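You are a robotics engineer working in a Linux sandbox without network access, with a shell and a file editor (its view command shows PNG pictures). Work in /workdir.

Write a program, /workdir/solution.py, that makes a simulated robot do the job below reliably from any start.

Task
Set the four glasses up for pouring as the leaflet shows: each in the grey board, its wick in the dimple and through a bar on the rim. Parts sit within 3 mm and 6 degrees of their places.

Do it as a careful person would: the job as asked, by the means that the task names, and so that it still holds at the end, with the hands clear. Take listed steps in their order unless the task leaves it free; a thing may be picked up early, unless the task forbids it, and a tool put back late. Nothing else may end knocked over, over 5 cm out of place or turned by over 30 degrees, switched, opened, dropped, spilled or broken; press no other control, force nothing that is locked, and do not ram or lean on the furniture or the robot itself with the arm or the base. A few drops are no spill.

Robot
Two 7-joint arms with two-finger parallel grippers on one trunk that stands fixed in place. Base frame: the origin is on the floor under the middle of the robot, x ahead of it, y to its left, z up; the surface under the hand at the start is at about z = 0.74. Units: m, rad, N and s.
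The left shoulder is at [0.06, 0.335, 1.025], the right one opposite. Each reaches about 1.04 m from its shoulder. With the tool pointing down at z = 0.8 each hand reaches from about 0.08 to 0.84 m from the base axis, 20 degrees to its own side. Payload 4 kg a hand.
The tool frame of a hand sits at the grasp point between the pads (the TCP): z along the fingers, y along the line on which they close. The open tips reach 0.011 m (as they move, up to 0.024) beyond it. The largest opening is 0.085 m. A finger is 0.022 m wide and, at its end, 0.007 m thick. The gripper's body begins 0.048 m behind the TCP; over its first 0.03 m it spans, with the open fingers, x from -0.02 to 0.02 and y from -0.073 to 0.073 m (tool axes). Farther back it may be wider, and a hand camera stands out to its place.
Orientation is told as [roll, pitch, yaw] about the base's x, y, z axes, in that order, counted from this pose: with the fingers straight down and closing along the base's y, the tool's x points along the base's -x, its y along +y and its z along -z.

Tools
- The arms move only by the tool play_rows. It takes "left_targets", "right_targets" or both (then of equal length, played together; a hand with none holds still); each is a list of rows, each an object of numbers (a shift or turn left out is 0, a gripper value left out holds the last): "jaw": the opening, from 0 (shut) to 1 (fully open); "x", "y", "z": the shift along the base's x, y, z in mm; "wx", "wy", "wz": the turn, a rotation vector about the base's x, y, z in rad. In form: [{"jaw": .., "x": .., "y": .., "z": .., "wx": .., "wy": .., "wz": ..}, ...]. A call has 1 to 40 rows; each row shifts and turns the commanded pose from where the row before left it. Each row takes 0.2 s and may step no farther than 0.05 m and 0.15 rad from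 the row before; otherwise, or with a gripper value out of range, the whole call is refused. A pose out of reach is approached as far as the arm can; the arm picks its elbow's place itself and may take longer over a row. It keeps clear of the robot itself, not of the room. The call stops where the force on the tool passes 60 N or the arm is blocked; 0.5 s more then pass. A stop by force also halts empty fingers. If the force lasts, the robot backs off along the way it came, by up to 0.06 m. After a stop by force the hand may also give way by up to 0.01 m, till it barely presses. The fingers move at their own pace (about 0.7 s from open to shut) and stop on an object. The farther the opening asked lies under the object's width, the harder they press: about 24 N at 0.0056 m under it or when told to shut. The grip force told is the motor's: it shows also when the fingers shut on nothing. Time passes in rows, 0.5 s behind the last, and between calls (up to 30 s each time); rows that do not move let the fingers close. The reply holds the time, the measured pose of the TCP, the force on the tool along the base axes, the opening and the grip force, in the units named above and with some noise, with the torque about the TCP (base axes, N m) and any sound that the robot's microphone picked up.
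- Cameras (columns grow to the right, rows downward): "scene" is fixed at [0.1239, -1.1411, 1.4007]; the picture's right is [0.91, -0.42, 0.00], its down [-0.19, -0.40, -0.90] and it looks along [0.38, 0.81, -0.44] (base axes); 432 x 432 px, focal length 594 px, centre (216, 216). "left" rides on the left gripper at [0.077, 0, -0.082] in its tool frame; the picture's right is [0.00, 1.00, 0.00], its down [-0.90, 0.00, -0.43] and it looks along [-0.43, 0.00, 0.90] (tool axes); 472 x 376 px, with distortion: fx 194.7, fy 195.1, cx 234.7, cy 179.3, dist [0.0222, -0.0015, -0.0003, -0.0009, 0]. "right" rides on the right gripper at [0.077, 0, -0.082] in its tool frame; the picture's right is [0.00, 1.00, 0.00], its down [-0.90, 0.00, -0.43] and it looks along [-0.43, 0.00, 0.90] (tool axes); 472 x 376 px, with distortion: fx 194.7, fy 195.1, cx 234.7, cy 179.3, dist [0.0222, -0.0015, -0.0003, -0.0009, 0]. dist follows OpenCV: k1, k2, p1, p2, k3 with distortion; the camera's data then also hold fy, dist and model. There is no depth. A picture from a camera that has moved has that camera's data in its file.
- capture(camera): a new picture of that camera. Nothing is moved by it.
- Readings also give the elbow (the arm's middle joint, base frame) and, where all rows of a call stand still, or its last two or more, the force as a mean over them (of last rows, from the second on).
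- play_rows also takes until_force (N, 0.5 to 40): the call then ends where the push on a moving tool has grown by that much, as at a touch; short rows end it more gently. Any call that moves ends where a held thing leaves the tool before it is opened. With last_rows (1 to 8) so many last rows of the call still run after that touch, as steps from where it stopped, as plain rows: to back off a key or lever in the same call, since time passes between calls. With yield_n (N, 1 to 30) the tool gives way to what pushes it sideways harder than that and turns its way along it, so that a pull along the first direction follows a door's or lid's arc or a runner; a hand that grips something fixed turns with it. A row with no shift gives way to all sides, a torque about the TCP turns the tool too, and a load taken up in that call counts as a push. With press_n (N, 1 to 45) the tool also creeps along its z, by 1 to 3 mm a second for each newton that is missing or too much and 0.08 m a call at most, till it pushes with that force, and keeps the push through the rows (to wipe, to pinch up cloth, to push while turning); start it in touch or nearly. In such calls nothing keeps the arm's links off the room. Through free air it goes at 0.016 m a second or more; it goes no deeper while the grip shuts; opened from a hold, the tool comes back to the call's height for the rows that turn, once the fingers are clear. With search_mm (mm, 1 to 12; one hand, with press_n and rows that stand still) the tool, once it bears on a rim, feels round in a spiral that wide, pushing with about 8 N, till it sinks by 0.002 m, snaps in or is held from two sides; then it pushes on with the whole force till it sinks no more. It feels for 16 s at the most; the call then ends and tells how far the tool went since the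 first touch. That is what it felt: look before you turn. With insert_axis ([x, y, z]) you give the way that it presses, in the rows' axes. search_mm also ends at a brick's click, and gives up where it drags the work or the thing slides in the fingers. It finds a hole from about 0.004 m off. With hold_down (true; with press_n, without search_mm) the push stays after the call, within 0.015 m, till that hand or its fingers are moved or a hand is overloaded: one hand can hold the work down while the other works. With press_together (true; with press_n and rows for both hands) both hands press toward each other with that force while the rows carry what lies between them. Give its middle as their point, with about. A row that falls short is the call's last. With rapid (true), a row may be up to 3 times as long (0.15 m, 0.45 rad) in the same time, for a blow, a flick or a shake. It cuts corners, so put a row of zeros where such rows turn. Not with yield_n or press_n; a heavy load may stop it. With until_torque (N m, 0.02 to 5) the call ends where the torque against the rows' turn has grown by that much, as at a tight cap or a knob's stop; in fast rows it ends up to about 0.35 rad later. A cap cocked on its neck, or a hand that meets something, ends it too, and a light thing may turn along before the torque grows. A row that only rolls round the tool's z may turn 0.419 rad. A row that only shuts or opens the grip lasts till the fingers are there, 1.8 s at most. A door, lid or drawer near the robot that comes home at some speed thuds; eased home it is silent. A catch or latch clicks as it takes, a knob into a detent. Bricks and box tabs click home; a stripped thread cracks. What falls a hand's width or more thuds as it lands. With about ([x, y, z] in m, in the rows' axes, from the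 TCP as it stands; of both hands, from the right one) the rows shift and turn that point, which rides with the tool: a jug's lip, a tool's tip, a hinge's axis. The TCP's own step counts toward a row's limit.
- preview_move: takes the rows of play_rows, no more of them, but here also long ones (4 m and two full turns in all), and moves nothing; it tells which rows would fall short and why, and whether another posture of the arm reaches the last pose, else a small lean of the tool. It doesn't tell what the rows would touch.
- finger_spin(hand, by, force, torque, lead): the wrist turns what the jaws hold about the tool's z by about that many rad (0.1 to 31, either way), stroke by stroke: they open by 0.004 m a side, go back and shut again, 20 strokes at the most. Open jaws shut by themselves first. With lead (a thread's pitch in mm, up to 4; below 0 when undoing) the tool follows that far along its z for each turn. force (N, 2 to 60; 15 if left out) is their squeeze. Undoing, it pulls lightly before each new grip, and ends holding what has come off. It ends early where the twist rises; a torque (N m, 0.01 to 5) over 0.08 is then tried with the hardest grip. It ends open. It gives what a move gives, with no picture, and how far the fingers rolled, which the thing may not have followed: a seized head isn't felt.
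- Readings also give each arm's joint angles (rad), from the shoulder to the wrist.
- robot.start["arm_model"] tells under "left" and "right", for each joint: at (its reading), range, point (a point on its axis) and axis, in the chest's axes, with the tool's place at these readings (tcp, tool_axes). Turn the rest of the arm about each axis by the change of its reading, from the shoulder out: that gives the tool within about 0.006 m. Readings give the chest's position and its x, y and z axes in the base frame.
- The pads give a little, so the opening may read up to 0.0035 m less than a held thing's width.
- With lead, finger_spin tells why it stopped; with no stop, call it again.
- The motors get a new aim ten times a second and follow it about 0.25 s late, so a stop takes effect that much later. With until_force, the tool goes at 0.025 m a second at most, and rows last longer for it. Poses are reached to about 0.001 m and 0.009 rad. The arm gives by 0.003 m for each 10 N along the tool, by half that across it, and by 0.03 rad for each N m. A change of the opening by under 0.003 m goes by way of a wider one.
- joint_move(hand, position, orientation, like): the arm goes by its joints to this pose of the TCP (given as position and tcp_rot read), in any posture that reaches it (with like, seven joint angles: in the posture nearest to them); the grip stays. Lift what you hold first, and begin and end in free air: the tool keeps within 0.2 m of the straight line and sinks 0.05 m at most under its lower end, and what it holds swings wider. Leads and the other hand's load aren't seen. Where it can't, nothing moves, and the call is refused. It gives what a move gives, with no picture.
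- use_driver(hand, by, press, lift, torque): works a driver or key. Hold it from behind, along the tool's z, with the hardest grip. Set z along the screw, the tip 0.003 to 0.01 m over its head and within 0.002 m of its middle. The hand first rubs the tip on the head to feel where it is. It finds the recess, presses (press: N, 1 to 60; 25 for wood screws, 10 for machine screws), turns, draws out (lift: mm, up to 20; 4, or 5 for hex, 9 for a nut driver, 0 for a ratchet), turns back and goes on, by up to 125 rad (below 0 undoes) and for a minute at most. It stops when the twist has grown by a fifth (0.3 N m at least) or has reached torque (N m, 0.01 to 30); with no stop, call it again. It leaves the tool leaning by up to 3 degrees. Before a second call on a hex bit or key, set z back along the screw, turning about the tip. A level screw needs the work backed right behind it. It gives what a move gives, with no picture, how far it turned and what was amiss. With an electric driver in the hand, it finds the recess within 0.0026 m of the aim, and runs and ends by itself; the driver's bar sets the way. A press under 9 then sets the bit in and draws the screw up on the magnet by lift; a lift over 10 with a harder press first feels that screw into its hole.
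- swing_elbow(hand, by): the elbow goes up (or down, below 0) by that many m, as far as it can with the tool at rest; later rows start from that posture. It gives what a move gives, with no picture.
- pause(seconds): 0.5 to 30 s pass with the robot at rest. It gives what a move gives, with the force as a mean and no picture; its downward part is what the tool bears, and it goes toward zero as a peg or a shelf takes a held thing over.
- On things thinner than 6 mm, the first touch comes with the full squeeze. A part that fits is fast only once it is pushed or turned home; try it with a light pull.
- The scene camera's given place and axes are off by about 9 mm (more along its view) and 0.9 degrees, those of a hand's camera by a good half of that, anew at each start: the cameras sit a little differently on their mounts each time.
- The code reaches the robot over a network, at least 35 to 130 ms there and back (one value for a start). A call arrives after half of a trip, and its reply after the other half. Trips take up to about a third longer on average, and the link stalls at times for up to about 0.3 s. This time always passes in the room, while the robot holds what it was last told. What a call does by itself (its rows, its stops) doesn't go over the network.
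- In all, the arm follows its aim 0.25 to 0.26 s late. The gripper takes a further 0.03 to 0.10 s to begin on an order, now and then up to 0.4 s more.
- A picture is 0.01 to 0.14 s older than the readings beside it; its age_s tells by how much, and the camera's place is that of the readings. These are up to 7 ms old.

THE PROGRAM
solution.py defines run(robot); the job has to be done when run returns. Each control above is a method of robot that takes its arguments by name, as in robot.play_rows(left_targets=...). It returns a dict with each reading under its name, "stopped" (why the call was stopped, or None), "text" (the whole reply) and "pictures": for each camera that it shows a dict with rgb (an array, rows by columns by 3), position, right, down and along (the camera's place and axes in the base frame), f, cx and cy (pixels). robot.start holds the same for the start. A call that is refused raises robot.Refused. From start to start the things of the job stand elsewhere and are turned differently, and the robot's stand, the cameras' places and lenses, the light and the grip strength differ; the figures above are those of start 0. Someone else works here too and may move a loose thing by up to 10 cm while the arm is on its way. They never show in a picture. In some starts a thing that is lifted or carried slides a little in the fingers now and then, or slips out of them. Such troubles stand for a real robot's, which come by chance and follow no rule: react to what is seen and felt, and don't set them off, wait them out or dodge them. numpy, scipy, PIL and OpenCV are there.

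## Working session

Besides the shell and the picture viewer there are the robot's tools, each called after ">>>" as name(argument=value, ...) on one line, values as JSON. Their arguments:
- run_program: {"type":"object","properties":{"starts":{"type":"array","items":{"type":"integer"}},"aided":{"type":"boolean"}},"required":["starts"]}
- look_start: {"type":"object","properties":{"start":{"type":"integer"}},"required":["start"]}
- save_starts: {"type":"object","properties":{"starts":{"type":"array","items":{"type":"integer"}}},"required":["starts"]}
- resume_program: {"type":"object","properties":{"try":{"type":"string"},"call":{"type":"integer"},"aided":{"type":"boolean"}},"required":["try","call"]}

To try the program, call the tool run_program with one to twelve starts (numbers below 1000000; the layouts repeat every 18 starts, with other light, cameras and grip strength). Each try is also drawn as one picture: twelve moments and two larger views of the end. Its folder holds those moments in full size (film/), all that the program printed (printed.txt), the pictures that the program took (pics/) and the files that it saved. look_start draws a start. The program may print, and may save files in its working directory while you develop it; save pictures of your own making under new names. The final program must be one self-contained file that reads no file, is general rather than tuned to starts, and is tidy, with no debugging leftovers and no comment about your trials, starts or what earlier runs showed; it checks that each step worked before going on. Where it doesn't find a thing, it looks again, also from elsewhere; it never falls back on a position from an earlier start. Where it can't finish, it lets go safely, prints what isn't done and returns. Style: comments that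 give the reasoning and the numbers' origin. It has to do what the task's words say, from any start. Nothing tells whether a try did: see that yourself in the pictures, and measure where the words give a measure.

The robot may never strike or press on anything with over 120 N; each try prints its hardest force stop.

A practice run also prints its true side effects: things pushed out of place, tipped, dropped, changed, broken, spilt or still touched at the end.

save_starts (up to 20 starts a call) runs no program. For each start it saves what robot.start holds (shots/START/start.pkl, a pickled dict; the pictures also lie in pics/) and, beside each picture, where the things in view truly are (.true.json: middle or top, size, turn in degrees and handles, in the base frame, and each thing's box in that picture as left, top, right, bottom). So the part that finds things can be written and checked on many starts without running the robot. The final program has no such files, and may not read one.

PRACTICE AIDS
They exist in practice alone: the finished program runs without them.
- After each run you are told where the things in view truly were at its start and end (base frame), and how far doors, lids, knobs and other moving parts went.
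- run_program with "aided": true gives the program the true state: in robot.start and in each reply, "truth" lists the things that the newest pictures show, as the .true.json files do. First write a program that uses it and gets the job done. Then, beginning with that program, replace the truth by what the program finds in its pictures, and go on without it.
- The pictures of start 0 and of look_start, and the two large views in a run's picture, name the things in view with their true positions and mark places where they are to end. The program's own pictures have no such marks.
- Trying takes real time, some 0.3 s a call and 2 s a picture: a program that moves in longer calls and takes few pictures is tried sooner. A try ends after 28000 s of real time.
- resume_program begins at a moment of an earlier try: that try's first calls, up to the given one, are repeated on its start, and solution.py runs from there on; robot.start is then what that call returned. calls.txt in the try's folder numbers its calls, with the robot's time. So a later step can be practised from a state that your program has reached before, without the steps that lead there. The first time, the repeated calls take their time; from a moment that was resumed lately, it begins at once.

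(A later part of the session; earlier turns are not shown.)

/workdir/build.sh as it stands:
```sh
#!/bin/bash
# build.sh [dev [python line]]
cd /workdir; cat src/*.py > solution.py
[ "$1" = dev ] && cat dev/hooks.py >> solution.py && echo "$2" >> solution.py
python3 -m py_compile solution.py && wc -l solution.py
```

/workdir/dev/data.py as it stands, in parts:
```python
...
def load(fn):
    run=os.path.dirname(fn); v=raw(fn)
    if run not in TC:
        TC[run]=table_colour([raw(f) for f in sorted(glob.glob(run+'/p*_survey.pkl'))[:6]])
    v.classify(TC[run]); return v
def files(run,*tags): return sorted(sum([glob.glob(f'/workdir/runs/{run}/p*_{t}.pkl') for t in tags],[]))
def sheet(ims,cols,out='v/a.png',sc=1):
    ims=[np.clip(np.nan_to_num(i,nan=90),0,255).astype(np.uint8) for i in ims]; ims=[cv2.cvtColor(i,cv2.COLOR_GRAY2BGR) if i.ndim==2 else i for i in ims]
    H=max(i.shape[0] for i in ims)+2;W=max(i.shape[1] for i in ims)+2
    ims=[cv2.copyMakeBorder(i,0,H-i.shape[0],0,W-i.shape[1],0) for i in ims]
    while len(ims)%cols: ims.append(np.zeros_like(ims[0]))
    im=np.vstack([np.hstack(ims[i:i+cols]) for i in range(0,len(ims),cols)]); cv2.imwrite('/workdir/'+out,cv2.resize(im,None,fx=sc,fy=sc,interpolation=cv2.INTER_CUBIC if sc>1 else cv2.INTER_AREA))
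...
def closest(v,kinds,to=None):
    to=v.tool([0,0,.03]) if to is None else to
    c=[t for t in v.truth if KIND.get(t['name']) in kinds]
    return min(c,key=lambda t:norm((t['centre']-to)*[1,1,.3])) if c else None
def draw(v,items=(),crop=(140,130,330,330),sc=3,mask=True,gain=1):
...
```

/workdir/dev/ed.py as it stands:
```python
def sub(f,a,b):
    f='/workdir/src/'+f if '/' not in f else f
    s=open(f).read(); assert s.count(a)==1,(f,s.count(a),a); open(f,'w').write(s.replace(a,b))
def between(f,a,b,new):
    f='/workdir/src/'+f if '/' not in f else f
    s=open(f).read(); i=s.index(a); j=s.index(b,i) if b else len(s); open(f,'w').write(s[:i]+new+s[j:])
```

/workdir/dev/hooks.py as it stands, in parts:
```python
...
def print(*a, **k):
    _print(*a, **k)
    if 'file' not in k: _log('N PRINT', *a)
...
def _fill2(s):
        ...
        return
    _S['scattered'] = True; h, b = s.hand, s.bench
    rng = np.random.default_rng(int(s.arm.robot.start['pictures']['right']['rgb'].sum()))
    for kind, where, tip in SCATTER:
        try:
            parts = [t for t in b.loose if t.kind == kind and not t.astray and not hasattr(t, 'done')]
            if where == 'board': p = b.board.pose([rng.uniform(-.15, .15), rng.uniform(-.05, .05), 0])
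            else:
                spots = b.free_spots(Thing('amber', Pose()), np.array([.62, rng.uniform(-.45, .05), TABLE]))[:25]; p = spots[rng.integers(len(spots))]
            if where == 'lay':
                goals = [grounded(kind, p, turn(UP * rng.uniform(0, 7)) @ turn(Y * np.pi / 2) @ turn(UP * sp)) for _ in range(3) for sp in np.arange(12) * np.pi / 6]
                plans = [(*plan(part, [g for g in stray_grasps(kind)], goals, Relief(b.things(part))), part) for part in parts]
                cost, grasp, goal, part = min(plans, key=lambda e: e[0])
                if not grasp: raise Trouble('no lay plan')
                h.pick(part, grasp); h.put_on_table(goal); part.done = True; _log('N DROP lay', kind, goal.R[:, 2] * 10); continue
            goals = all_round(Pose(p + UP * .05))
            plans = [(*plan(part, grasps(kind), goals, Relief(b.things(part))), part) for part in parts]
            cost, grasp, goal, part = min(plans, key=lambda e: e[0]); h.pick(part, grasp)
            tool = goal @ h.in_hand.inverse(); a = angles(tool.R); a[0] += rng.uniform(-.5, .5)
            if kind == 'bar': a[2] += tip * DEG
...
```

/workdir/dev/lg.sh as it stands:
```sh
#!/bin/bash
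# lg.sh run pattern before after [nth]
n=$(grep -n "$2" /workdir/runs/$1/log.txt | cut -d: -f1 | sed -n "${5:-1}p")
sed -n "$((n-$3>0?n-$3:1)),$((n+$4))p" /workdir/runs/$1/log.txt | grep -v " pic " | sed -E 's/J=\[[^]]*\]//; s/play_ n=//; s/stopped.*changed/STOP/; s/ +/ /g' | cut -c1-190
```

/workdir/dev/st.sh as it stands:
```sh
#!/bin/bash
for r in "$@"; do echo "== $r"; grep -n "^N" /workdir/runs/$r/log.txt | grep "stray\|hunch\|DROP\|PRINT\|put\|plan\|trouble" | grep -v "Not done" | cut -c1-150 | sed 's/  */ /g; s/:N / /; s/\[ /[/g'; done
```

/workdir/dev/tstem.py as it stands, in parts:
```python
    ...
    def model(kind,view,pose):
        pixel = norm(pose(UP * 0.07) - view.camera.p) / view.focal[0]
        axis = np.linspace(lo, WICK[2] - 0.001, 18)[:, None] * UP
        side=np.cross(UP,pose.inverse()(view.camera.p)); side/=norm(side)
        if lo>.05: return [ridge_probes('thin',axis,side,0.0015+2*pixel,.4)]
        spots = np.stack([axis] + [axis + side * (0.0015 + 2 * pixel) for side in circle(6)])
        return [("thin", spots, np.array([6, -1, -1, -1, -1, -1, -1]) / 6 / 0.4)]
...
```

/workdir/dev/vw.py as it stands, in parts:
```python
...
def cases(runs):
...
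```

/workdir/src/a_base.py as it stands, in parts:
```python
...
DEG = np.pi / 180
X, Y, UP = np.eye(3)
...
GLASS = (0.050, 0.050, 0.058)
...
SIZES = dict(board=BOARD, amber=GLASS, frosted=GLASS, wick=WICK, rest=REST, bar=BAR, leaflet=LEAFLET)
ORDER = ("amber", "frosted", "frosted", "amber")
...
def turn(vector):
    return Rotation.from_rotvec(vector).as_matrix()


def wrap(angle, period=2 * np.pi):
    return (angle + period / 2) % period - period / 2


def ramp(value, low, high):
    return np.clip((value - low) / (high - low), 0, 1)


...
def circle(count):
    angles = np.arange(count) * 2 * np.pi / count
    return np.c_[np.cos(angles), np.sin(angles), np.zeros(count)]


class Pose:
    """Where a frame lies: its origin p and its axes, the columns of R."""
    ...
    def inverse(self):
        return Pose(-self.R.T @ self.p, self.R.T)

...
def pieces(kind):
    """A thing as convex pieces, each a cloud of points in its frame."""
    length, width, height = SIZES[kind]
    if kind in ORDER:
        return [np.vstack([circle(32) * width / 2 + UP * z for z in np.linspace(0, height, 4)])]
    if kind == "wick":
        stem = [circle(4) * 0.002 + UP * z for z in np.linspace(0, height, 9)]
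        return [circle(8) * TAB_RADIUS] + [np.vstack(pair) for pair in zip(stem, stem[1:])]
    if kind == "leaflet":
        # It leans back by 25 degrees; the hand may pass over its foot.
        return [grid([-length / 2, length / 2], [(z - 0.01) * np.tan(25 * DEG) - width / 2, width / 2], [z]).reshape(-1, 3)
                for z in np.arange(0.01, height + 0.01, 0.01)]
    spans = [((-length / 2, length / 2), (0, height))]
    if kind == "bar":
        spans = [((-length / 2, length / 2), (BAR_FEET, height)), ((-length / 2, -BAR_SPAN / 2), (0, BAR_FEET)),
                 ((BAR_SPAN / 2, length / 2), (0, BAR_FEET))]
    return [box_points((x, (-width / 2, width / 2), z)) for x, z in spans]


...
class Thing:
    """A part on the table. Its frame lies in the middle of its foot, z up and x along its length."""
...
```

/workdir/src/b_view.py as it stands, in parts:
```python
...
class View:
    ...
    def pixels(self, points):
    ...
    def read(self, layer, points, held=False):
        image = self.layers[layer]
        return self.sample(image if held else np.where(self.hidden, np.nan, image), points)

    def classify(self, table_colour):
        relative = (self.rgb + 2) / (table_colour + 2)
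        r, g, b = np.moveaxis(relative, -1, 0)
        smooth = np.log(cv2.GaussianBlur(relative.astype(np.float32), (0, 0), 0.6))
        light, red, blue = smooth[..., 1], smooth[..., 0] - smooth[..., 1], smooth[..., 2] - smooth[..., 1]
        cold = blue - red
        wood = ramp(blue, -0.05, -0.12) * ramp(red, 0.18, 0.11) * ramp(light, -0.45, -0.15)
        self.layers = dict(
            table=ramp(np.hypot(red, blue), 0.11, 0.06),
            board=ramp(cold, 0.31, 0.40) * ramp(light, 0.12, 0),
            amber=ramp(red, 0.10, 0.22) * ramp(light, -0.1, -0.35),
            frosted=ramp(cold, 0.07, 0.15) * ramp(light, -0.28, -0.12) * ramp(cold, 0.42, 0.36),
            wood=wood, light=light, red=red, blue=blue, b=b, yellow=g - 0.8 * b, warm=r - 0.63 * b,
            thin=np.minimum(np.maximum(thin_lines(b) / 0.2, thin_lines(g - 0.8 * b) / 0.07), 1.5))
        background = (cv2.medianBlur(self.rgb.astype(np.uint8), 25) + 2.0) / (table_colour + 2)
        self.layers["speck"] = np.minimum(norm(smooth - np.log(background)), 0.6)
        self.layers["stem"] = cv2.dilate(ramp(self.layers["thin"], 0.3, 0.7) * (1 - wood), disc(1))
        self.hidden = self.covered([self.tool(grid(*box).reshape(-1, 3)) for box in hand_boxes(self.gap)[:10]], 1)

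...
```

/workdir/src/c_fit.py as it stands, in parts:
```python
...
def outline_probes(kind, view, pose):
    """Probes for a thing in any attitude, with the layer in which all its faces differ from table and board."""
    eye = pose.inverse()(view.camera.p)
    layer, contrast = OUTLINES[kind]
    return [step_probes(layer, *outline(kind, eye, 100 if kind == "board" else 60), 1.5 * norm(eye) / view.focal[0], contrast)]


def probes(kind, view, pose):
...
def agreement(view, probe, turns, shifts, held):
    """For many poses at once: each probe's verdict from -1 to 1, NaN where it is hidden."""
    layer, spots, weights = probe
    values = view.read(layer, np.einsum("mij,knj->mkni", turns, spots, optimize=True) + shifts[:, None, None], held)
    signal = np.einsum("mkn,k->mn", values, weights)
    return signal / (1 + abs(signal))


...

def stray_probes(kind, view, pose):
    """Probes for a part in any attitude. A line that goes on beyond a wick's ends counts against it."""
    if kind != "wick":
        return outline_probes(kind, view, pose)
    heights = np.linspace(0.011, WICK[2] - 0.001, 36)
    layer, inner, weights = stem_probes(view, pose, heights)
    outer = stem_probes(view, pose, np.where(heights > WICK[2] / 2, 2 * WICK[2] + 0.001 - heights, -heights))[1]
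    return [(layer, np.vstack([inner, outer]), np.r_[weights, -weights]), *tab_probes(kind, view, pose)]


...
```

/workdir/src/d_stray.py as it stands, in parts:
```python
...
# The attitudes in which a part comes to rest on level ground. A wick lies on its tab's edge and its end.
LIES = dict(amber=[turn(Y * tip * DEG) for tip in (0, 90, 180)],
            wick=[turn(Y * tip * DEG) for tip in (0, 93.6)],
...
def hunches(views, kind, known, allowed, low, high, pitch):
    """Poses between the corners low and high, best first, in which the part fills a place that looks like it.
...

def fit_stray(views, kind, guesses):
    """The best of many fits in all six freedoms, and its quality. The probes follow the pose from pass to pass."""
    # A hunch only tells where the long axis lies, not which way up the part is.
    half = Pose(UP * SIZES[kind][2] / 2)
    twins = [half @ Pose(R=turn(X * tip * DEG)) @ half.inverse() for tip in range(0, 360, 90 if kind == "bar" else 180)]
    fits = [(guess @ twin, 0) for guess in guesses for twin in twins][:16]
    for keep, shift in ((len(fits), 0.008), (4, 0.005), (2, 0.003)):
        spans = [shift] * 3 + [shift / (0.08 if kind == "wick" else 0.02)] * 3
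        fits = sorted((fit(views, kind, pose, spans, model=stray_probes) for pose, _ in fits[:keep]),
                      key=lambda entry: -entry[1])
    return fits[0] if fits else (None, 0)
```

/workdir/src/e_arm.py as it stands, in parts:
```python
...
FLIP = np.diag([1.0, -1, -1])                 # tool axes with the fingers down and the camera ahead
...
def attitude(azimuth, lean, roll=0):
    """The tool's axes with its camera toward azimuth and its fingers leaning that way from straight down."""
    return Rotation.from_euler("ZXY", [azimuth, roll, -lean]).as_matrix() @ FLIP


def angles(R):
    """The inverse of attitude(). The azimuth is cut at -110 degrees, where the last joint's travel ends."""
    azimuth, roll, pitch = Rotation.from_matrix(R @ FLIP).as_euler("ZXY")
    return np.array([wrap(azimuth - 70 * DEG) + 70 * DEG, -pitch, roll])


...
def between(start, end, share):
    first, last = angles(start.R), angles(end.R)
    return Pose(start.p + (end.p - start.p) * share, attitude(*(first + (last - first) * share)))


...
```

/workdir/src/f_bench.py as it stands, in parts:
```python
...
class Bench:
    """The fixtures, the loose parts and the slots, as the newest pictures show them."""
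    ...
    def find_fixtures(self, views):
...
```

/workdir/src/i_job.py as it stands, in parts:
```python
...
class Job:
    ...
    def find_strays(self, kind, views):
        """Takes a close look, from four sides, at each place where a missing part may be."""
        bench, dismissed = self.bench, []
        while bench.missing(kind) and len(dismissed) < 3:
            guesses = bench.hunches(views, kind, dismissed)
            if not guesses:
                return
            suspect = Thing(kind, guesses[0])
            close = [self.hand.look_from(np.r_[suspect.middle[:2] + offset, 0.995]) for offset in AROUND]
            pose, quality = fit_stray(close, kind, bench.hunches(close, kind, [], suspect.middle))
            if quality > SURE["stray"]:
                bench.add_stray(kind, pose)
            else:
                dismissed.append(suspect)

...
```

>>> run_program(starts=[9,11,13], aided=true)

```text
start 9: the program ran to its end; ended at 346 s after 188 calls; force stops 0; side effects: none; picture: runs/020_start9/film.png
truly, at the start (base frame, m): amber glass middle [0.433, -0.258, 0.769], turned 89.0 degrees; tabbed wick middle [0.5, -0.234, 0.795], turned -88.0 degrees; wick bar middle [0.557, -0.443, 0.747], turned -65.0 degrees; frosted glass middle [0.51, 0.043, 0.769], turned -167.0 degrees; tabbed wick middle [0.501, -0.276, 0.795], turned -88.0 degrees; wick bar middle [0.759, -0.587, 0.747], turned 28.0 degrees; frosted glass middle [0.496, -0.1, 0.769], turned -117.0 degrees; tabbed wick middle [0.503, -0.318, 0.795], turned -88.0 degrees; wick bar middle [0.656, -0.529, 0.747], turned 163.0 degrees; amber glass middle [0.632, 0.061, 0.769], turned 122.0 degrees; tabbed wick middle [0.504, -0.36, 0.795], turned -88.0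 degrees; wick bar middle [0.727, -0.319, 0.747], turned -89.0 degrees; wick rest middle [0.502, -0.297, 0.746], turned -88.0 degrees; pouring board middle [0.63, -0.22, 0.752], turned -90.0 degrees; leaflet middle [0.889, -0.259, 0.873], turned -94.0 degrees; gift tray middle [0.602, 0.325, 0.755], turned -90.0 degrees
truly, at the end (base frame, m): amber glass middle [0.433, -0.258, 0.769], turned 89.0 degrees; tabbed wick middle [0.5, -0.234, 0.795], turned -88.0 degrees; wick bar middle [0.557, -0.443, 0.747], turned -65.0 degrees; frosted glass middle [0.51, 0.043, 0.769], turned -167.0 degrees; tabbed wick middle [0.501, -0.276, 0.795], turned -88.0 degrees; wick bar middle [0.759, -0.587, 0.747], turned 28.0 degrees; frosted glass middle [0.515, -0.143, 0.769], turned -145.0 degrees; tabbed wick middle [0.503, -0.318, 0.795], turned -88.0 degrees; wick bar middle [0.656, -0.529, 0.747], turned 163.0 degrees; amber glass middle [0.731, -0.048, 0.769], turned 163.0 degrees; tabbed wick middle [0.504, -0.36, 0.795], turned -88.0 degrees; wick bar middle [0.727, -0.319, 0.747], turned -89.0 degrees; wick rest middle [0.502, -0.297, 0.746], turned -88.0 degrees; pouring board middle [0.63, -0.22, 0.752], turned -90.0 degrees; gift tray middle [0.602, 0.325, 0.755], turned -90.0 degrees
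solution.py:943: UserWarning: Gimbal lock detected. Setting third angle to zero since it is not possible to uniquely determine all angles.
  options = [(strain(goal @ grasp.tool, grasp.opening, relief) + 30 * norm(goal.p - origin), goal) for goal in goals]
Setback: scattered
Not done: socket 1 from the left lacks its glass, wick, bar; socket 2 from the left lacks its glass, wick, bar; socket 3 from the left lacks its glass, wick, bar; socket 4 from the left lacks its glass, wick, bar

start 11: the program ran to its end; ended at 583 s after 324 calls; force stops 0; side effects: none; picture: runs/020_start11/film.png
truly, at the start (base frame, m): amber glass middle [0.694, 0.051, 0.769], turned 147.0 degrees; tabbed wick middle [0.555, -0.215, 0.795], turned -87.0 degrees; wick bar middle [0.811, -0.286, 0.747], turned 78.0 degrees; frosted glass middle [0.596, -0.1, 0.769], turned 21.0 degrees; tabbed wick middle [0.557, -0.257, 0.795], turned -87.0 degrees; wick bar middle [0.762, -0.478, 0.747], turned 116.0 degrees; frosted glass middle [0.604, 0.021, 0.769], turned -36.0 degrees; tabbed wick middle [0.559, -0.299, 0.795], turned -87.0 degrees; wick bar middle [0.688, -0.502, 0.747], turned 22.0 degrees; amber glass middle [0.801, 0.057, 0.769], turned -44.0 degrees; tabbed wick middle [0.562, -0.341, 0.795], turned -87.0 degrees; wick bar middle [0.557, -0.542, 0.747], turned -2.0 degrees; wick rest middle [0.558, -0.278, 0.746], turned -87.0 degrees; gift tray middle [0.702, 0.325, 0.755], turned -90.0 degrees; pouring board middle [0.73, -0.22, 0.752], turned -90.0 degrees
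truly, at the end (base frame, m): amber glass middle [0.586, -0.457, 0.769], turned 38.0 degrees; tabbed wick middle [0.555, -0.215, 0.795], turned -87.0 degrees; wick bar middle [0.811, -0.286, 0.747], turned 78.0 degrees; frosted glass middle [0.611, -0.118, 0.769], turned 37.0 degrees; tabbed wick middle [0.557, -0.257, 0.795], turned -87.0 degrees; wick bar middle [0.762, -0.478, 0.747], turned 116.0 degrees; frosted glass middle [0.604, 0.021, 0.769], turned -36.0 degrees; tabbed wick middle [0.559, -0.299, 0.795], turned -87.0 degrees; wick bar middle [0.688, -0.502, 0.747], turned 22.0 degrees; amber glass middle [0.804, 0.024, 0.769], turned -103.0 degrees; tabbed wick middle [0.562, -0.341, 0.795], turned -87.0 degrees; wick bar middle [0.557, -0.542, 0.747], turned -2.0 degrees; wick rest middle [0.558, -0.278, 0.746], turned -87.0 degrees; pouring board middle [0.73, -0.22, 0.752], turned -90.0 degrees
solution.py:943: UserWarning: Gimbal lock detected. Setting third angle to zero since it is not possible to uniquely determine all angles.
  options = [(strain(goal @ grasp.tool, grasp.opening, relief) + 30 * norm(goal.p - origin), goal) for goal in goals]
Setback: scattered
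Setback: strays left
Setback: strays left
solution.py:949: UserWarning: Gimbal lock detected. Setting third angle to zero since it is not possible to uniquely determine all angles.
  options = [(strain(thing.pose @ grasp.tool, grasp.opening, relief), grasp) for grasp in choices]
Not done: socket 1 from the left lacks its glass, wick, bar; socket 2 from the left lacks its glass, wick, bar; socket 3 from the left lacks its glass, wick, bar; socket 4 from the left lacks its glass, wick, bar

start 13: the program ran to its end; ended at 310 s after 164 calls; force stops 0; side effects: none; picture: runs/020_start13/film.png
truly, at the start (base frame, m): amber glass middle [0.787, 0.08, 0.769], turned 84.0 degrees; tabbed wick middle [0.495, -0.152, 0.795], turned -76.0 degrees; wick bar middle [0.743, -0.43, 0.747], turned 101.0 degrees; frosted glass middle [0.458, -0.043, 0.769], turned 87.0 degrees; tabbed wick middle [0.505, -0.192, 0.795], turned -76.0 degrees; wick bar middle [0.489, -0.412, 0.747], turned 137.0 degrees; frosted glass middle [0.653, 0.091, 0.769], turned 84.0 degrees; tabbed wick middle [0.515, -0.233, 0.795], turned -76.0 degrees; wick bar middle [0.476, -0.527, 0.747], turned -98.0 degrees; amber glass middle [0.552, 0.087, 0.769], turned 161.0 degrees; tabbed wick middle [0.525, -0.274, 0.795], turned -76.0 degrees; wick bar middle [0.581, -0.403, 0.747], turned -113.0 degrees; wick rest middle [0.51, -0.213, 0.746], turned -76.0 degrees; gift tray middle [0.602, 0.375, 0.755], turned -90.0 degrees; pouring board middle [0.63, -0.17, 0.752], turned -90.0 degrees; purple wax rose middle [0.82, 0.33, 0.759], turned -90.0 degrees
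truly, at the end (base frame, m): amber glass middle [0.63, -0.29, 0.781], turned 56.0 degrees; tabbed wick middle [0.495, -0.152, 0.795], turned -76.0 degrees; wick bar middle [0.743, -0.43, 0.747], turned 101.0 degrees; frosted glass middle [0.46, -0.018, 0.769], turned 91.0 degrees; tabbed wick middle [0.505, -0.192, 0.795], turned -76.0 degrees; wick bar middle [0.489, -0.412, 0.747], turned 137.0 degrees; frosted glass middle [0.653, 0.091, 0.769], turned 84.0 degrees; tabbed wick middle [0.515, -0.233, 0.795], turned -76.0 degrees; wick bar middle [0.476, -0.527, 0.747], turned -98.0 degrees; amber glass middle [0.541, 0.047, 0.769], turned -158.0 degrees; tabbed wick middle [0.525, -0.274, 0.795], turned -76.0 degrees; wick bar middle [0.581, -0.403, 0.747], turned -113.0 degrees; wick rest middle [0.51, -0.213, 0.746], turned -76.0 degrees; pouring board middle [0.63, -0.17, 0.752], turned -90.0 degrees; gift tray middle [0.602, 0.375, 0.755], turned -90.0 degrees
solution.py:943: UserWarning: Gimbal lock detected. Setting third angle to zero since it is not possible to uniquely determine all angles.
  options = [(strain(goal @ grasp.tool, grasp.opening, relief) + 30 * norm(goal.p - origin), goal) for goal in goals]
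Setback: scattered
solution.py:949: UserWarning: Gimbal lock detected. Setting third angle to zero since it is not possible to uniquely determine all angles.
  options = [(strain(thing.pose @ grasp.tool, grasp.opening, relief), grasp) for grasp in choices]
Not done: socket 1 from the left lacks its glass, wick, bar; socket 2 from the left lacks its glass, wick, bar; socket 3 from the left lacks its glass, wick, bar; socket 4 from the left lacks its wick, bar
```

```bash
cd /workdir; dev/st.sh 020_start9 020_start11 020_start13; dev/lg.sh 020_start13 "DROP lay" 5 1
```

```text
== 020_start9
48 plan amber [632.7 59.9 740. ] [-90. -45. 0.] 0.05
52 scatter trouble the amber glass is not where it was
53 plan frosted [510.3 42.6 740. ] [-60. -45. 0.] 0.05
61 scatter trouble the frosted glass is not where it was
62 plan amber [632.7 59.9 740. ] [0. 15. 0.] 0.05
77 DROP amber board 0 [634.3 -90.6 797. ]
80 plan frosted [496.2 -100.4 740. ] [0. 15. 0.] 0.05
95 DROP frosted board 0 [590.4 -285.1 797.2]
98 DROPPED at call 83
99 PRINT Setback: scattered
156 hunches amber 16 [626.7 -101.9 802.6]
165 hunches amber 16 [629.9 -109.6 795.8]
166 stray amber [629.9 -103.1 786.4] tilt 23->23 z [-1. -4. 9.] q=0.75 err [0.9 -1.1 -1.6] ttilt 27
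167 hunches frosted 16 [589.8 -288.2 796. ]
176 hunches frosted 16 [588.8 -285.6 794.7]
177 stray frosted [590.6 -285.4 794.1] tilt 1->1 z [-0. 0. 10.] q=0.71 err [0.6 -0.4 0.1] ttilt 0
178 plan frosted [591.2 -285.7 765.1] [3.6 16.1 -0.6] 0.05
194 put frosted [516. -144. 740.] tilt 0 [-15. 15. 0.]
199 plan amber [632.8 -92. 759.8] [-14.7 15. 23.4] 0.05
213 put amber [732. -48. 740.] tilt 0 [-0. 15. 0.]
== 020_start11
44 plan amber [801.1 56. 740. ] [60. 45. 0.] 0.05
55 put amber [952.9 50.5 764.9] tilt 90 [184.9 -45. 0. ]
58 scatter trouble the arm fell short of its goal
59 put amber [804. 24. 744.6] tilt 11 [-0.7 34.4 -0.6]
64 scatter trouble no lay plan
65 plan amber [693.6 50.3 740. ] [0. 15. 0.] 0.05
84 DROP amber board 0 [757. -296.7 796. ]
87 plan frosted [595.4 -99.2 740. ] [0. 15. 0.] 0.05
101 DROP frosted board 0 [760. -188.6 798. ]
104 DROPPED at call 94
105 PRINT Setback: scattered
159 hunches amber 16 [770.6 -302.5 786.9]
168 hunches amber 0 
169 stray amber no guesses
170 hunches amber 0 
171 hunches frosted 16 [758.7 -189.3 791.8]
180 hunches frosted 16 [760.7 -188.9 793.6]
181 stray frosted [759.4 -188.9 793.9] tilt 1->1 z [-0. -0. 10.] q=0.74 err [-0.6 0.1 -0.1] ttilt 0
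182 plan frosted [759.9 -188.8 764.9] [-12.9 15.9 0.5] 0.05
197 put frosted [612. -120. 740.] tilt 0 [0. 15. 0.]
202 PRINT Setback: strays left
255 hunches amber 16 [771. -293.3 798. ]
264 hunches amber 0 
265 stray amber no guesses
266 hunches amber 0 
267 PRINT Setback: strays left
321 hunches amber 16 [763.9 -296.6 801.4]
330 hunches amber 1 [762.1 -294.4 807.5]
331 stray amber [756.4 -298. 792.6] tilt 180->180 z [0. -0. -10.] q=0.64 err [-0.6 -0. -1.4] ttilt 0
332 plan amber [756.3 -298. 821.6] [-37.7 60.2 0. ] 0.05
344 put amber [617. -456. 765.] tilt 90 [0. -30. 0.]
349 plan amber [617. -456. 765.] [0. 45. 0.] 0.05
361 put amber [588. -456. 740.] tilt 0 [45. -45. 0.]
== 020_start13
48 plan amber [552.5 85.9 740. ] [60. 45. 0.] 0.05
60 put amber [658.6 -379. 764.9] tilt 90 [-87.3 -45. 0. ]
65 DROP lay amber [0.5 -10. 0. ]
66 plan frosted [457.8 -42.9 740. ] [0. -30. 0.] 0.05
78 put frosted [519.4 38.5 765. ] tilt 90 [-19.2 60. 0. ]
80 scatter trouble stopped in row 11 (right hand): the held thing left the tool; the commanded pose is now the measured one
81 plan amber [787.4 79.1 740. ] [15. 25. 0.] 0.05
95 DROP amber board 0 [615.4 -285.3 796.2]
98 plan frosted [463.1 -42.8 740. ] [0. 15. 0.] 0.05
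102 scatter trouble the frosted glass is not where it was
103 DROPPED at call 87
104 PRINT Setback: scattered
162 hunches amber 16 [661.9 -407.6 763.8]
171 hunches amber 16 [660. -409.6 770.9]
172 stray amber [662.8 -407.2 765. ] tilt 91->90 z [-0. 10. -0.] q=0.63 err [-0.2 -0.2 0. ] ttilt 90
173 plan amber [664.1 -436.2 765. ] [-87.5 30. 0. ] 0.05
189 put amber [540. 48. 740.] tilt 0 [120. -60. 0.]
N put amber [ 658.6 -379. 764.9] tilt 90 [-87.3 -45. 0. ]
 #52 39 t=103.4 [ 659.9 -418.9 801.2] [-87.3 -45.2 0.1] gap=49.0 F=[-0.7, 0.9, -0.4] cmd [ 111.1 -502. -4.1] HELD amber [0.7 0.1 0.2] tilt 90
 #53 31 t=107.6 [ 660.2 -419.1 770. ] [-87.2 -45.2 0. ] gap=49.0 F=[0.3, -0.3, -0.1] stopped in row 18 (right hand): the force on the tool change cmd [ 0. 0. -61.2] HELD amber [0.4 0.3 0.4] 
 #54 1 t=108.6 [ 660.2 -419.1 770. ] [-87.2 -45.2 0. ] gap=57.8 F=[0.3, -0.2, -1.4] cmd [0 0 0] HELD amber [3.4 0.3 0.4] tilt 90
 #55 2 t=109.5 [ 661.1 -418.9 824.9] [-87.3 -45. 0. ] gap=57.8 F=[-0.6, 0.2, -0.1] cmd [ 0. 0. 55.] 
N DROP lay amber [ 0.5 -10. 0. ]
N plan frosted [457.8 -42.9 740. ] [ 0. -30. 0.] 0.05
```

```bash
cd /workdir; export OMP_NUM_THREADS=1; dev/lg.sh 020_start13 "put frosted" 6 4; dev/lg.sh 020_start9 "N plan amber" 0 5;  cat > /tmp/t.py <<'E'
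exec(open('dev/vw.py').read().split("if __name__")[0])
C=cases(['020_start9','020_start11','020_start13']); ims=[]
for c in C:
    print(c[0],c[4][:90])
for i in (0,1,2,3,6):
    for f in C[i][2]:
        v=load(f); u=v.pixels(C[i][3]).astype(int); u=np.clip(u,55,[415,320]); ims.append(draw(v,crop=(u[0]-55,u[1]-55,u[0]+55,u[1]+55),sc=2,mask=False,gain=1.3))
for run,k in (('020_start9',0),('020_start9',1),('020_start13',-2),('020_start13',-1)):
    v=load(files(run,'refind')[k]); ims.append(cv2.resize(v.rgb[...,::-1],(220,176)))
sheet(ims,8)
E
python3 /tmp/t.py
```

```text
N refind frosted [463.1 -42.8 740. ] tilt 0 d=3.8 q=0.45 err [5.1 0.2 0. ] ttilt 0
 #63 3 t=124.8 [468.4 -43.5 781.9] [ -0.1 -30.3 0. ] gap=69.8 F=[-0.3, 0.6, -0.6] cmd [ 4.1 -0.5 -2.5] 
 #64 3 t=126.0 [467.3 -43.1 782.8] [ -0.1 -30.3 0. ] gap=69.8 F=[0.0, 0.0, 1.2] cmd [-0.7 0.4 0. ] 
 #65 1 t=127.7 [467.3 -43. 783.1] [ 0.4 -30.3 0. ] gap=50.0 F=[-0.3, -0.5, 2.2] cmd [0 0 0] 
 #66 4 t=129.0 [467.1 -43.2 807.6] [ 0.3 -30.3 0.1] gap=50.0 F=[0.6, -0.3, -1.9] cmd [ 0. 0. 25.] HELD frosted [-5. 0.2 -0.5] tilt 0
N put frosted [519.4 38.5 765. ] tilt 90 [-19.2 60. 0. ]
 #67 19 t=131.8 [472.6 2.5 823.9] [-8.6 11.3 0.6] gap=0.0 F=[-1.1, 0.8, 0.0] stopped in row 11 (right hand): the held thing left the tool cmd [11.6 95.8 -7.1] HELD frosted [-18.9 -19.7 -41.7
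N scatter trouble stopped in row 11 (right hand): the held thing left the tool; the commanded pose is now the measured one
N plan amber [787.4 79.1 740. ] [15. 25. 0.] 0.05
 #69 23 t=138.6 [783.7 78.1 844.9] [15.3 25. 0.1] gap=74.7 F=[-0.5, 0.2, -0.4] cmd [310.4 76.4 23. ] 
N plan amber [632.7 59.9 740. ] [-90. -45. 0.] 0.05
 #40 33 t=89.5 [632.3 54.7 841.4] [-90. -44.8 -0.7] gap=70.5 F=[0.2, -0.2, 0.4] cmd [ 29.6 245.6 -42.2] 
N refind amber [635.3 62. 740. ] tilt 0 d=3.3 q=0.31 err [3.3 1. 0. ] ttilt 0
N scatter trouble the amber glass is not where it was
N plan frosted [510.3 42.6 740. ] [-60. -45. 0.] 0.05
020_start9 N stray amber [ 629.9 -103.1  786.4] tilt 23->23 z [-1. -4.  9.] q=0.75 err [ 0.9 -1.1 -1.
020_start9 N stray frosted [ 590.6 -285.4  794.1] tilt 1->1 z [-0.  0. 10.] q=0.71 err [ 0.6 -0.4  0.
020_start11 N stray amber no guesses
020_start11 N stray frosted [ 759.4 -188.9  793.9] tilt 1->1 z [-0. -0. 10.] q=0.74 err [-0.6  0.1 -0.
020_start11 N stray amber no guesses
020_start11 N stray amber [ 756.4 -298.   792.6] tilt 180->180 z [  0.  -0. -10.] q=0.64 err [-0.6 -0.
020_start13 N stray amber [ 662.8 -407.2  765. ] tilt 91->90 z [-0. 10. -0.] q=0.63 err [-0.2 -0.2  0.
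```

View /workdir/v/a.png

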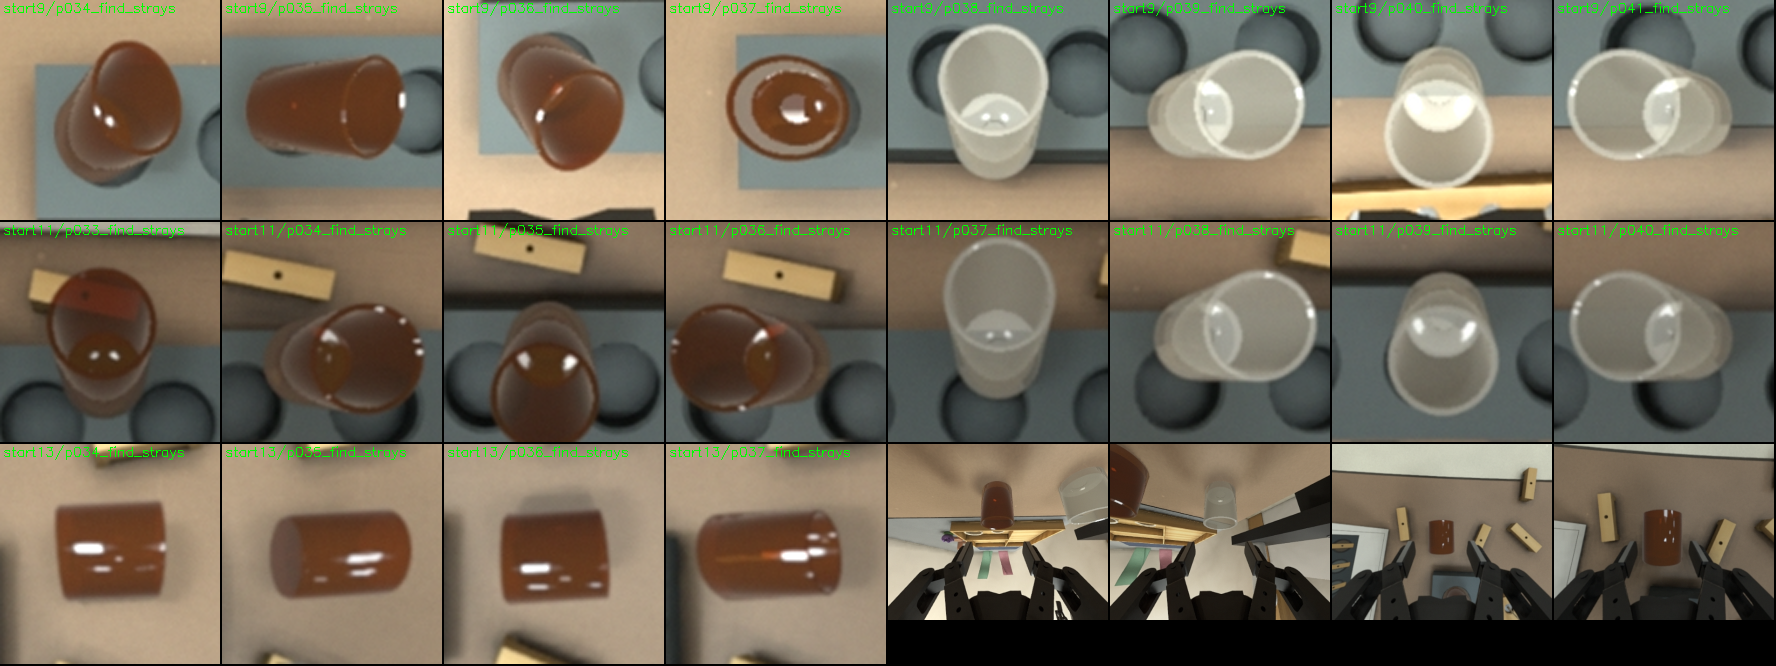

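```bash
cd /workdir; export OMP_NUM_THREADS=1; python3 - <<'E'
exec(open('dev/ed.py').read())
between('d_stray.py','def fit_stray','    for keep, shift','''def ways_up(kind, pose):
    """A hunch only tells where the long axis lies. A glass has a heavy foot, and does not land on its rim."""
    turns = [pose.R @ turn(X * tip * DEG) for tip in range(0, 360, 90 if kind == "bar" else 180)]
    if kind in ORDER:
        turns = [np.eye(3)] + [R for R in turns if R[2, 2] > -0.4]
    return [Pose(Thing(kind, pose).middle, R) @ Pose(-UP * SIZES[kind][2] / 2) for R in turns]


def fit_stray(views, kind, guesses):
    """The best of many fits in all six freedoms, and its quality. The probes follow the pose from pass to pass."""
    fits = [(pose, 0) for guess in guesses for pose in ways_up(kind, guess)][:16]
''')
sub('d_stray.py','return fits[0] if fits else (None, 0)','return fits[0]')
sub('d_stray.py','for tip in (0, 90, 180)]','for tip in (0, 90)]')
sub('i_job.py','bench.hunches(close, kind, [], suspect.middle))','bench.hunches(close, kind, dismissed, suspect.middle) + guesses)')
sub('b_view.py','amber=ramp(red, 0.10, 0.22)','amber=ramp(red, 0.07, 0.17)')
sub('c_fit.py','''    if kind != "wick":
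        return outline_probes(kind, view, pose)
''','''    if kind == "bar":
        return outline_probes(kind, view, pose)
    if kind in ORDER:
        return outline_probes(kind, view, pose) + end_probes(kind, view, pose)
''')
sub('c_fit.py','def stray_probes(','''def end_probes(kind, view, pose):
    """Tells a glass's ends apart: the open one shows its rim, the closed one is paler than the wall."""
    eye, ring = pose.inverse()(view.camera.p), circle(24)
    if eye[2] > GLASS[2] + 0.04:
        return probes(kind, view, pose)[:1]
    if eye[2] < -0.04:
        return [("b", np.stack([ring * 0.008, ring * 0.008 + UP * 0.045]), np.array([1, -1]) / 0.1)]
    return []


def stray_probes(''')
sub('e_arm.py','''    azimuth, roll, pitch = Rotation.from_matrix(R @ FLIP).as_euler("ZXY")
    return np.array([wrap(azimuth - 70 * DEG) + 70 * DEG, -pitch, roll])''','''    azimuth, roll = np.arctan2(R[0, 1], -R[1, 1]), -np.arcsin(np.clip(R[2, 1], -1, 1))
    return np.array([wrap(azimuth - 70 * DEG) + 70 * DEG, np.arctan2(R[2, 0], -R[2, 2]), roll])''')
E
cat > dev/tg.py <<'E'
exec(open('dev/vw.py').read().split("if __name__")[0])
for f in ('e_arm','f_bench','g_plan'): exec(compile(open(f'src/{f}.py').read(),f,'exec'),G)
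import time
r=np.random.default_rng(0).uniform(-1.2,1.2,(20,3)); assert np.allclose([angles(attitude(*a)) for a in r],r)
def score(views,kind,pose,model):
    v=np.hstack([[[np.nan]]]+[agreement(w,p,pose.R[None],pose.p[None],False) for w in views for p in model(kind,w,pose)]); return np.nanmean(v)
B={}
for run,kind,fs,first,line in cases(sys.argv[1:]):
    if run not in B:
        vs=[load(f) for f in files(run,'survey')[-6:]]; B[run]=Bench(); B[run].find_fixtures(vs)
    vs=[load(f) for f in fs]; b=B[run]; t0=time.time(); h=b.hunches(vs,kind,[],first)
    pose,q=fit_stray(vs,kind,h+[Pose(first-UP*SIZES[kind][2]/2)])
    m=Thing(kind,pose).middle; vs[0].truth=sum([v.truth for v in vs],[]); t=closest(vs[0],(kind,),m)
    flip=pose@Pose(UP*SIZES[kind][2],turn(X*np.pi))
    print(run,kind,len(h),f"{m*1e3} z {pose.R[:,2]} tilt {pose.tilt/DEG:.0f} ({t['tilt']}) err {(m-t['centre'])*1e3} q={q:.2f} flip={score(vs,kind,flip,stray_probes):.2f} {time.time()-t0:.1f}s",flush=True)
E
python3 dev/tg.py 020_start9 020_start13 019_start7 > /tmp/a & python3 dev/tg.py 020_start11 > /tmp/b; wait; cat /tmp/a /tmp/b
```

```text
020_start9 amber 16 [ 630.02 -102.66  785.42] z [-0.1  -0.4   0.91] tilt 24 (27) err [ 1.02 -0.66 -2.58] q=0.69 flip=0.41 11.9s
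020_start9 frosted 16 [ 590.61 -285.35  793.2 ] z [-0.03  0.    1.  ] tilt 1 (0) err [ 0.61 -0.35 -0.8 ] q=0.72 flip=0.36 11.5s
020_start13 amber 16 [ 662.87 -407.93  764.47] z [-0.05  1.    0.01] tilt 90 (90) err [-0.13 -0.93 -0.53] q=0.54 flip=0.43 9.7s
019_start7 bar 16 [561.56   7.91 750.22] z [-0.51  0.86 -0.03] tilt 92 (90) err [ 0.56 -0.09  1.22] q=0.59 flip=0.27 4.8s
019_start7 bar 16 [ 531.96 -353.38  749.33] z [ 0.4   0.88 -0.25] tilt 104 (90) err [0.96 0.62 0.33] q=0.52 flip=0.30 4.3s
020_start11 amber 16 [ 756.23 -297.84  792.16] z [ 0.02 -0.    1.  ] tilt 1 (0) err [-0.77  0.16 -1.84] q=0.64 flip=0.37 11.4s
020_start11 frosted 16 [ 759.36 -188.88  793.19] z [-0.03  0.    1.  ] tilt 2 (0) err [-0.64  0.12 -0.81] q=0.74 flip=0.38 11.7s
020_start11 amber 16 [ 756.19 -298.13  791.87] z [ 0.01 -0.    1.  ] tilt 1 (0) err [-0.81 -0.13 -2.13] q=0.65 flip=0.37 11.5s
020_start11 amber 16 [ 756.41 -297.99  792.22] z [ 0. -0.  1.] tilt 0 (0) err [-0.59  0.01 -1.78] q=0.65 flip=0.37 12.0s
```

```bash
cd /workdir; export OMP_NUM_THREADS=1; python3 - <<'E'
exec(open('dev/ed.py').read())
between('c_fit.py','def end_probes(','def stray_probes(','''def end_probes(kind, view, pose):
    """Tells the ends of a lying glass apart: the closed one is paler than the wall, the open one hardly so."""
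    ring = circle(12) * 0.012
    facing = abs(pose.inverse()(view.camera.p)[2] - GLASS[2] / 2) > 0.07 and pose.tilt > 60 * DEG
    return [("b", np.stack([ring, ring + UP * GLASS[2]]), np.array([1, -1]) / 0.1)] * int(facing)


''')
E
python3 dev/tg.py 020_start13; ./build.sh dev "SCATTER = [('amber','lay',0),('frosted','lay',0),('frosted','lay',0)]; ROUNDS = 3"; sed -i 's/rng.uniform(-.45, .05), TABLE\]))\[:25\]/rng.uniform(-.45, .05), TABLE]))[:12]/; s/plan(part, \[g for g in stray_grasps(kind)\]/plan(part, [g for g in stray_grasps(kind) if angles(g.tool.R)[1] > 0]/' dev/hooks.py; ./build.sh dev "SCATTER = [('amber','lay',0),('frosted','lay',0),('frosted','lay',0)]; ROUNDS = 3"
```

```text
020_start13 amber 16 [ 662.88 -407.28  763.21] z [ 0.06 -1.    0.02] tilt 89 (90) err [-0.12 -0.28 -1.79] q=0.57 flip=0.54 6.1s
1511 solution.py
1511 solution.py
```

>>> run_program(starts=[14,16], aided=true)

```text
start 14: the program ran to its end; ended at 675 s after 370 calls; force stops 0; side effects: none; picture: runs/021_start14/film.png
truly, at the start (base frame, m): amber glass middle [0.425, -0.038, 0.769], turned 141.0 degrees; tabbed wick middle [0.509, -0.141, 0.795], turned -84.0 degrees; wick bar middle [0.54, -0.391, 0.747], turned -90.0 degrees; frosted glass middle [0.734, 0.095, 0.769], turned 178.0 degrees; tabbed wick middle [0.513, -0.183, 0.795], turned -84.0 degrees; wick bar middle [0.516, -0.508, 0.747], turned 34.0 degrees; frosted glass middle [0.484, 0.073, 0.769], turned -155.0 degrees; tabbed wick middle [0.517, -0.225, 0.795], turned -84.0 degrees; wick bar middle [0.647, -0.392, 0.747], turned 126.0 degrees; amber glass middle [0.537, -0.044, 0.769], turned 80.0 degrees; tabbed wick middle [0.521, -0.266, 0.795], turned -84.0 degrees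; wick bar middle [0.747, -0.458, 0.747], turned -8.0 degrees; wick rest middle [0.515, -0.204, 0.746], turned -84.0 degrees; pouring board middle [0.63, -0.17, 0.752], turned -90.0 degrees; gift tray middle [0.602, 0.375, 0.755], turned -90.0 degrees; leaflet middle [0.86, -0.201, 0.873], turned -91.0 degrees
truly, at the end (base frame, m): amber glass middle [0.468, 0.001, 0.769], turned 44.0 degrees; tabbed wick middle [0.509, -0.141, 0.795], turned -84.0 degrees; wick bar middle [0.54, -0.391, 0.747], turned -90.0 degrees; frosted glass middle [0.468, 0.145, 0.769], turned 3.0 degrees; tabbed wick middle [0.513, -0.183, 0.795], turned -84.0 degrees; wick bar middle [0.516, -0.508, 0.747], turned 34.0 degrees; frosted glass middle [0.852, -0.48, 0.769], turned -168.0 degrees; tabbed wick middle [0.517, -0.225, 0.795], turned -84.0 degrees; wick bar middle [0.647, -0.392, 0.747], turned 126.0 degrees; amber glass middle [0.537, -0.044, 0.769], turned 80.0 degrees; tabbed wick middle [0.521, -0.266, 0.795], turned -84.0 degrees; wick bar middle [0.747, -0.458, 0.747], turned -8.0 degrees; wick rest middle [0.515, -0.204, 0.746], turned -84.0 degrees; pouring board middle [0.63, -0.17, 0.752], turned -90.0 degrees; gift tray middle [0.602, 0.375, 0.755], turned -90.0 degrees; leaflet middle [0.86, -0.201, 0.873], turned -91.0 degrees
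Setback: scattered
Setback: strays left
Not done: socket 1 from the left lacks its glass, wick, bar; socket 2 from the left lacks its glass, wick, bar; socket 3 from the left lacks its glass, wick, bar; socket 4 from the left lacks its glass, wick, bar

start 16: the program ran to its end; ended at 579 s after 301 calls; force stops 0; side effects: none; picture: runs/021_start16/film.png
truly, at the start (base frame, m): amber glass middle [0.605, 0.104, 0.769], turned -148.0 degrees; tabbed wick middle [0.573, -0.223, 0.795], turned -110.0 degrees; wick bar middle [0.779, -0.239, 0.747], turned 49.0 degrees; frosted glass middle [0.538, -0.026, 0.769], turned -41.0 degrees; tabbed wick middle [0.559, -0.263, 0.795], turned -110.0 degrees; wick bar middle [0.749, -0.411, 0.747], turned 169.0 degrees; frosted glass middle [0.699, 0.08, 0.769], turned -174.0 degrees; tabbed wick middle [0.544, -0.302, 0.795], turned -110.0 degrees; wick bar middle [0.841, -0.491, 0.747], turned 11.0 degrees; amber glass middle [0.781, -0.043, 0.769], turned 170.0 degrees; tabbed wick middle [0.53, -0.342, 0.795], turned -110.0 degrees; wick bar middle [0.598, -0.479, 0.747], turned 171.0 degrees; wick rest middle [0.551, -0.282, 0.746], turned -110.0 degrees; pouring board middle [0.68, -0.17, 0.752], turned -90.0 degrees; gift tray middle [0.652, 0.375, 0.755], turned -90.0 degrees
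truly, at the end (base frame, m): 
Setback: scattered
Setback: strays left
Not done: socket 1 from the left lacks its glass, wick, bar; socket 2 from the left lacks its glass, wick, bar; socket 3 from the left lacks its glass, wick, bar; socket 4 from the left lacks its glass, wick, bar
```

```bash
cd /workdir; dev/st.sh 021_start14 021_start16; tail -5 runs/021_start16/log.txt | cut -c1-170
```

```text
== 021_start14
49 plan amber [426.2 -37.6 740. ] [90. 45. -0.] 0.05
62 put amber [448.3 -362.8 765. ] tilt 90 [-47.1 -45. -0. ]
67 DROP lay amber [6.8 -7.3 0. ]
68 plan frosted [734.2 95.6 740. ] [0. 60. -0.] 0.05
87 put frosted [620.4 96.5 765. ] tilt 90 [-57.5 -30. -0. ]
93 DROP lay frosted [5.4 -8.4 0. ]
94 plan frosted [483.8 75. 740. ] [0. 60. -0.] 0.05
106 put frosted [584.1 -488. 765. ] tilt 90 [15.9 -30. -0. ]
112 DROP lay frosted [9.6 2.7 0. ]
113 DROPPED at call 93
114 PRINT Setback: scattered
174 hunches amber 16 [473.1 -379.6 774.3]
183 hunches amber 16 [471.3 -382.7 764.9]
184 stray amber [470.3 -380.1 765. ] tilt 91->90 z [7. -7. -0.] q=0.59 err [0.3 -0.1 0. ] ttilt 90
185 hunches frosted 16 [641.3 74.7 765.3]
195 hunches frosted 16 [640. 72.9 760. ]
196 stray frosted [641.5 76. 765. ] tilt 88->90 z [-5. 9. 0.] q=0.66 err [0.5 1. 0. ] ttilt 90
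197 hunches frosted 16 [614.7 -478.9 761.7]
206 hunches frosted 16 [612.3 -474.6 764.9]
207 stray frosted [612.3 -476.7 765. ] tilt 92->90 z [-10. -3. -0.] q=0.67 err [1.3 0.3 0. ] ttilt 90
208 plan amber [450.6 -358.9 765. ] [-47.1 -30. -0. ] 0.05
223 put amber [468. 0. 740.] tilt 0 [0. 60. -0.]
228 plan frosted [656.7 51.3 765. ] [-58.3 -15. 0. ] 0.05
243 put frosted [541.1 86.5 765. ] tilt 90 [30. -15. 0.]
248 plan frosted [541.1 86.5 765. ] [30. 0. 0.] 0.05
265 put frosted [541.1 86.5 765. ] tilt 90 [30. 0. 0.]
270 plan frosted [541.1 86.5 765. ] [30. 0. 0.] 0.05
287 put frosted [541.1 86.5 765. ] tilt 90 [30. 0. 0.]
292 plan frosted [541.1 86.5 765. ] [30. 0. 0.] 0.05
304 put frosted [541.1 86.5 765. ] tilt 90 [30. 0. 0.]
309 plan frosted [640.3 -469.3 765. ] [194.9 -30. -0. ] 0.05
320 put frosted [852. -480. 740.] tilt 0 [30. 60. -0.]
327 PRINT Setback: strays left
385 hunches frosted 16 [522.4 64.3 763.9]
394 hunches frosted 16 [521. 68.4 760.1]
395 stray frosted [520.2 65.7 765. ] tilt 90->90 z [-9. -5. -0.] q=0.63 err [1.2 -0.3 0. ] ttilt 90
396 plan frosted [545.4 79.9 765. ] [29.3 15. 0. ] 0.05
409 put frosted [497. 144. 765.] tilt 90 [0. 15. 0.]
414 plan frosted [497. 144. 765.] [-0. 60. 0.] 0.05
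425 put frosted [468. 144. 740.] tilt 0 [-15. -30. -0.]
== 021_start16
48 plan amber [780.6 -43.1 740. ] [60. 60. -0.] 0.05
61 put amber [537.9 -107.3 764.9] tilt 90 [-26. -30. 0.]
66 DROP lay amber [9. -4.4 0. ]
67 plan frosted [536.9 -26.1 740. ] [60. 45. -0.] 0.05
85 put frosted [490.1 -419. 764.9] tilt 90 [-26.6 -45. 0. ]
90 DROP lay frosted [8.9 -4.5 0. ]
91 plan frosted [697.9 80. 740. ] [0. 45. -0.] 0.05
105 put frosted [592.9 1.8 765. ] tilt 90 [183.5 -45. -0. ]
111 DROP lay frosted [-10. -0.6 0. ]
112 DROPPED at call 93
113 PRINT Setback: scattered
165 hunches amber 16 [562. -119.2 768.3]
174 hunches amber 16 [563.4 -118.3 761. ]
175 stray amber [565.1 -119. 765. ] tilt 90->90 z [9. -4. 0.] q=0.58 err [0.1 -0. 0. ] ttilt 90
176 hunches frosted 16 [563.1 6. 762.2]
185 hunches frosted 16 [562.5 5. 767.1]
186 stray frosted [563.6 5.3 765. ] tilt 89->90 z [10. 1. 0.] q=0.62 err [0.6 0.3 1. ] ttilt 90
187 hunches frosted 0 
188 hunches bar 0 
189 plan amber [538.9 -106.6 765. ] [-25.4 -30. -0. ] 0.05
207 put amber [732. 72. 740.] tilt 0 [30. 60. -0.]
212 plan frosted [534.7 3.4 765. ] [3.7 15. -0. ] 0.05
227 put frosted [541.1 81.5 765. ] tilt 90 [150. 15. -0.]
232 plan frosted [541.1 81.5 765. ] [-30. 60. 0.] 0.05
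242 put frosted [516. 96. 740.] tilt 0 [-30. -30. -0.]
247 PRINT Setback: strays left
306 hunches frosted 16 [513.6 -436.4 762.7]
315 hunches frosted 16 [515.4 -431.4 761.6]
316 stray frosted [514.3 -434. 765. ] tilt 89->90 z [-9. 4. 0.] q=0.66 err [-0.7 0. 0. ] ttilt 90
317 hunches frosted 16 [518. 90. 766.3]
327 hunches frosted 16 [520. 94. 767.8]
328 stray frosted [515.3 96. 769. ] tilt 1->0 z [-0. -0. 10.] q=0.65 err [0.3 -0. 0. ] ttilt 180
329 plan frosted [540.4 -446.6 765. ] [-25.8 30. 0. ] 0.05
343 put frosted [612. -408. 740.] tilt 0 [-75. -60. -0.]
   #299 play_ n=2 t=571.7 [ 614.1 -413.9  844.7] [-75.1 -60.1  -0.1] gap=58.0 F=[0.0, -0.3, -0.3] J=[-0.6  1.5 -0.7  0.5 -0.2  1.9 -1. ]  cmd [ 0.  0. 55.] 
   #300 play_ n=31 t=573.8 [ 615.1 -414.4  980.4] [-75.7 -59.9   0.1] gap=58.0 F=[0.8, 0.3, 0.4] J=[-0.7  1.4 -1.2  0.4  0.1  2.1 -1.3]  cmd [-154.1  163.9  185.3] 
   #301 joint n=0 t=578.6 [ 459.6 -250.1 1030.7] [ 0.1 25.1  0.2] gap=58.0 F=[-0.4, 0.0, 0.2] J=[ 0.2 -0.  -0.   2.   0.2  0.7 -0.4]  cmd [0 0 0] 
N PRINT Not done: socket 1 from the left lacks its glass, wick, bar; socket 2 from the left lacks its glass, wick, bar; socket 3 from the left lacks its glass, wick, bar;
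cpu 65.16448836000001
```

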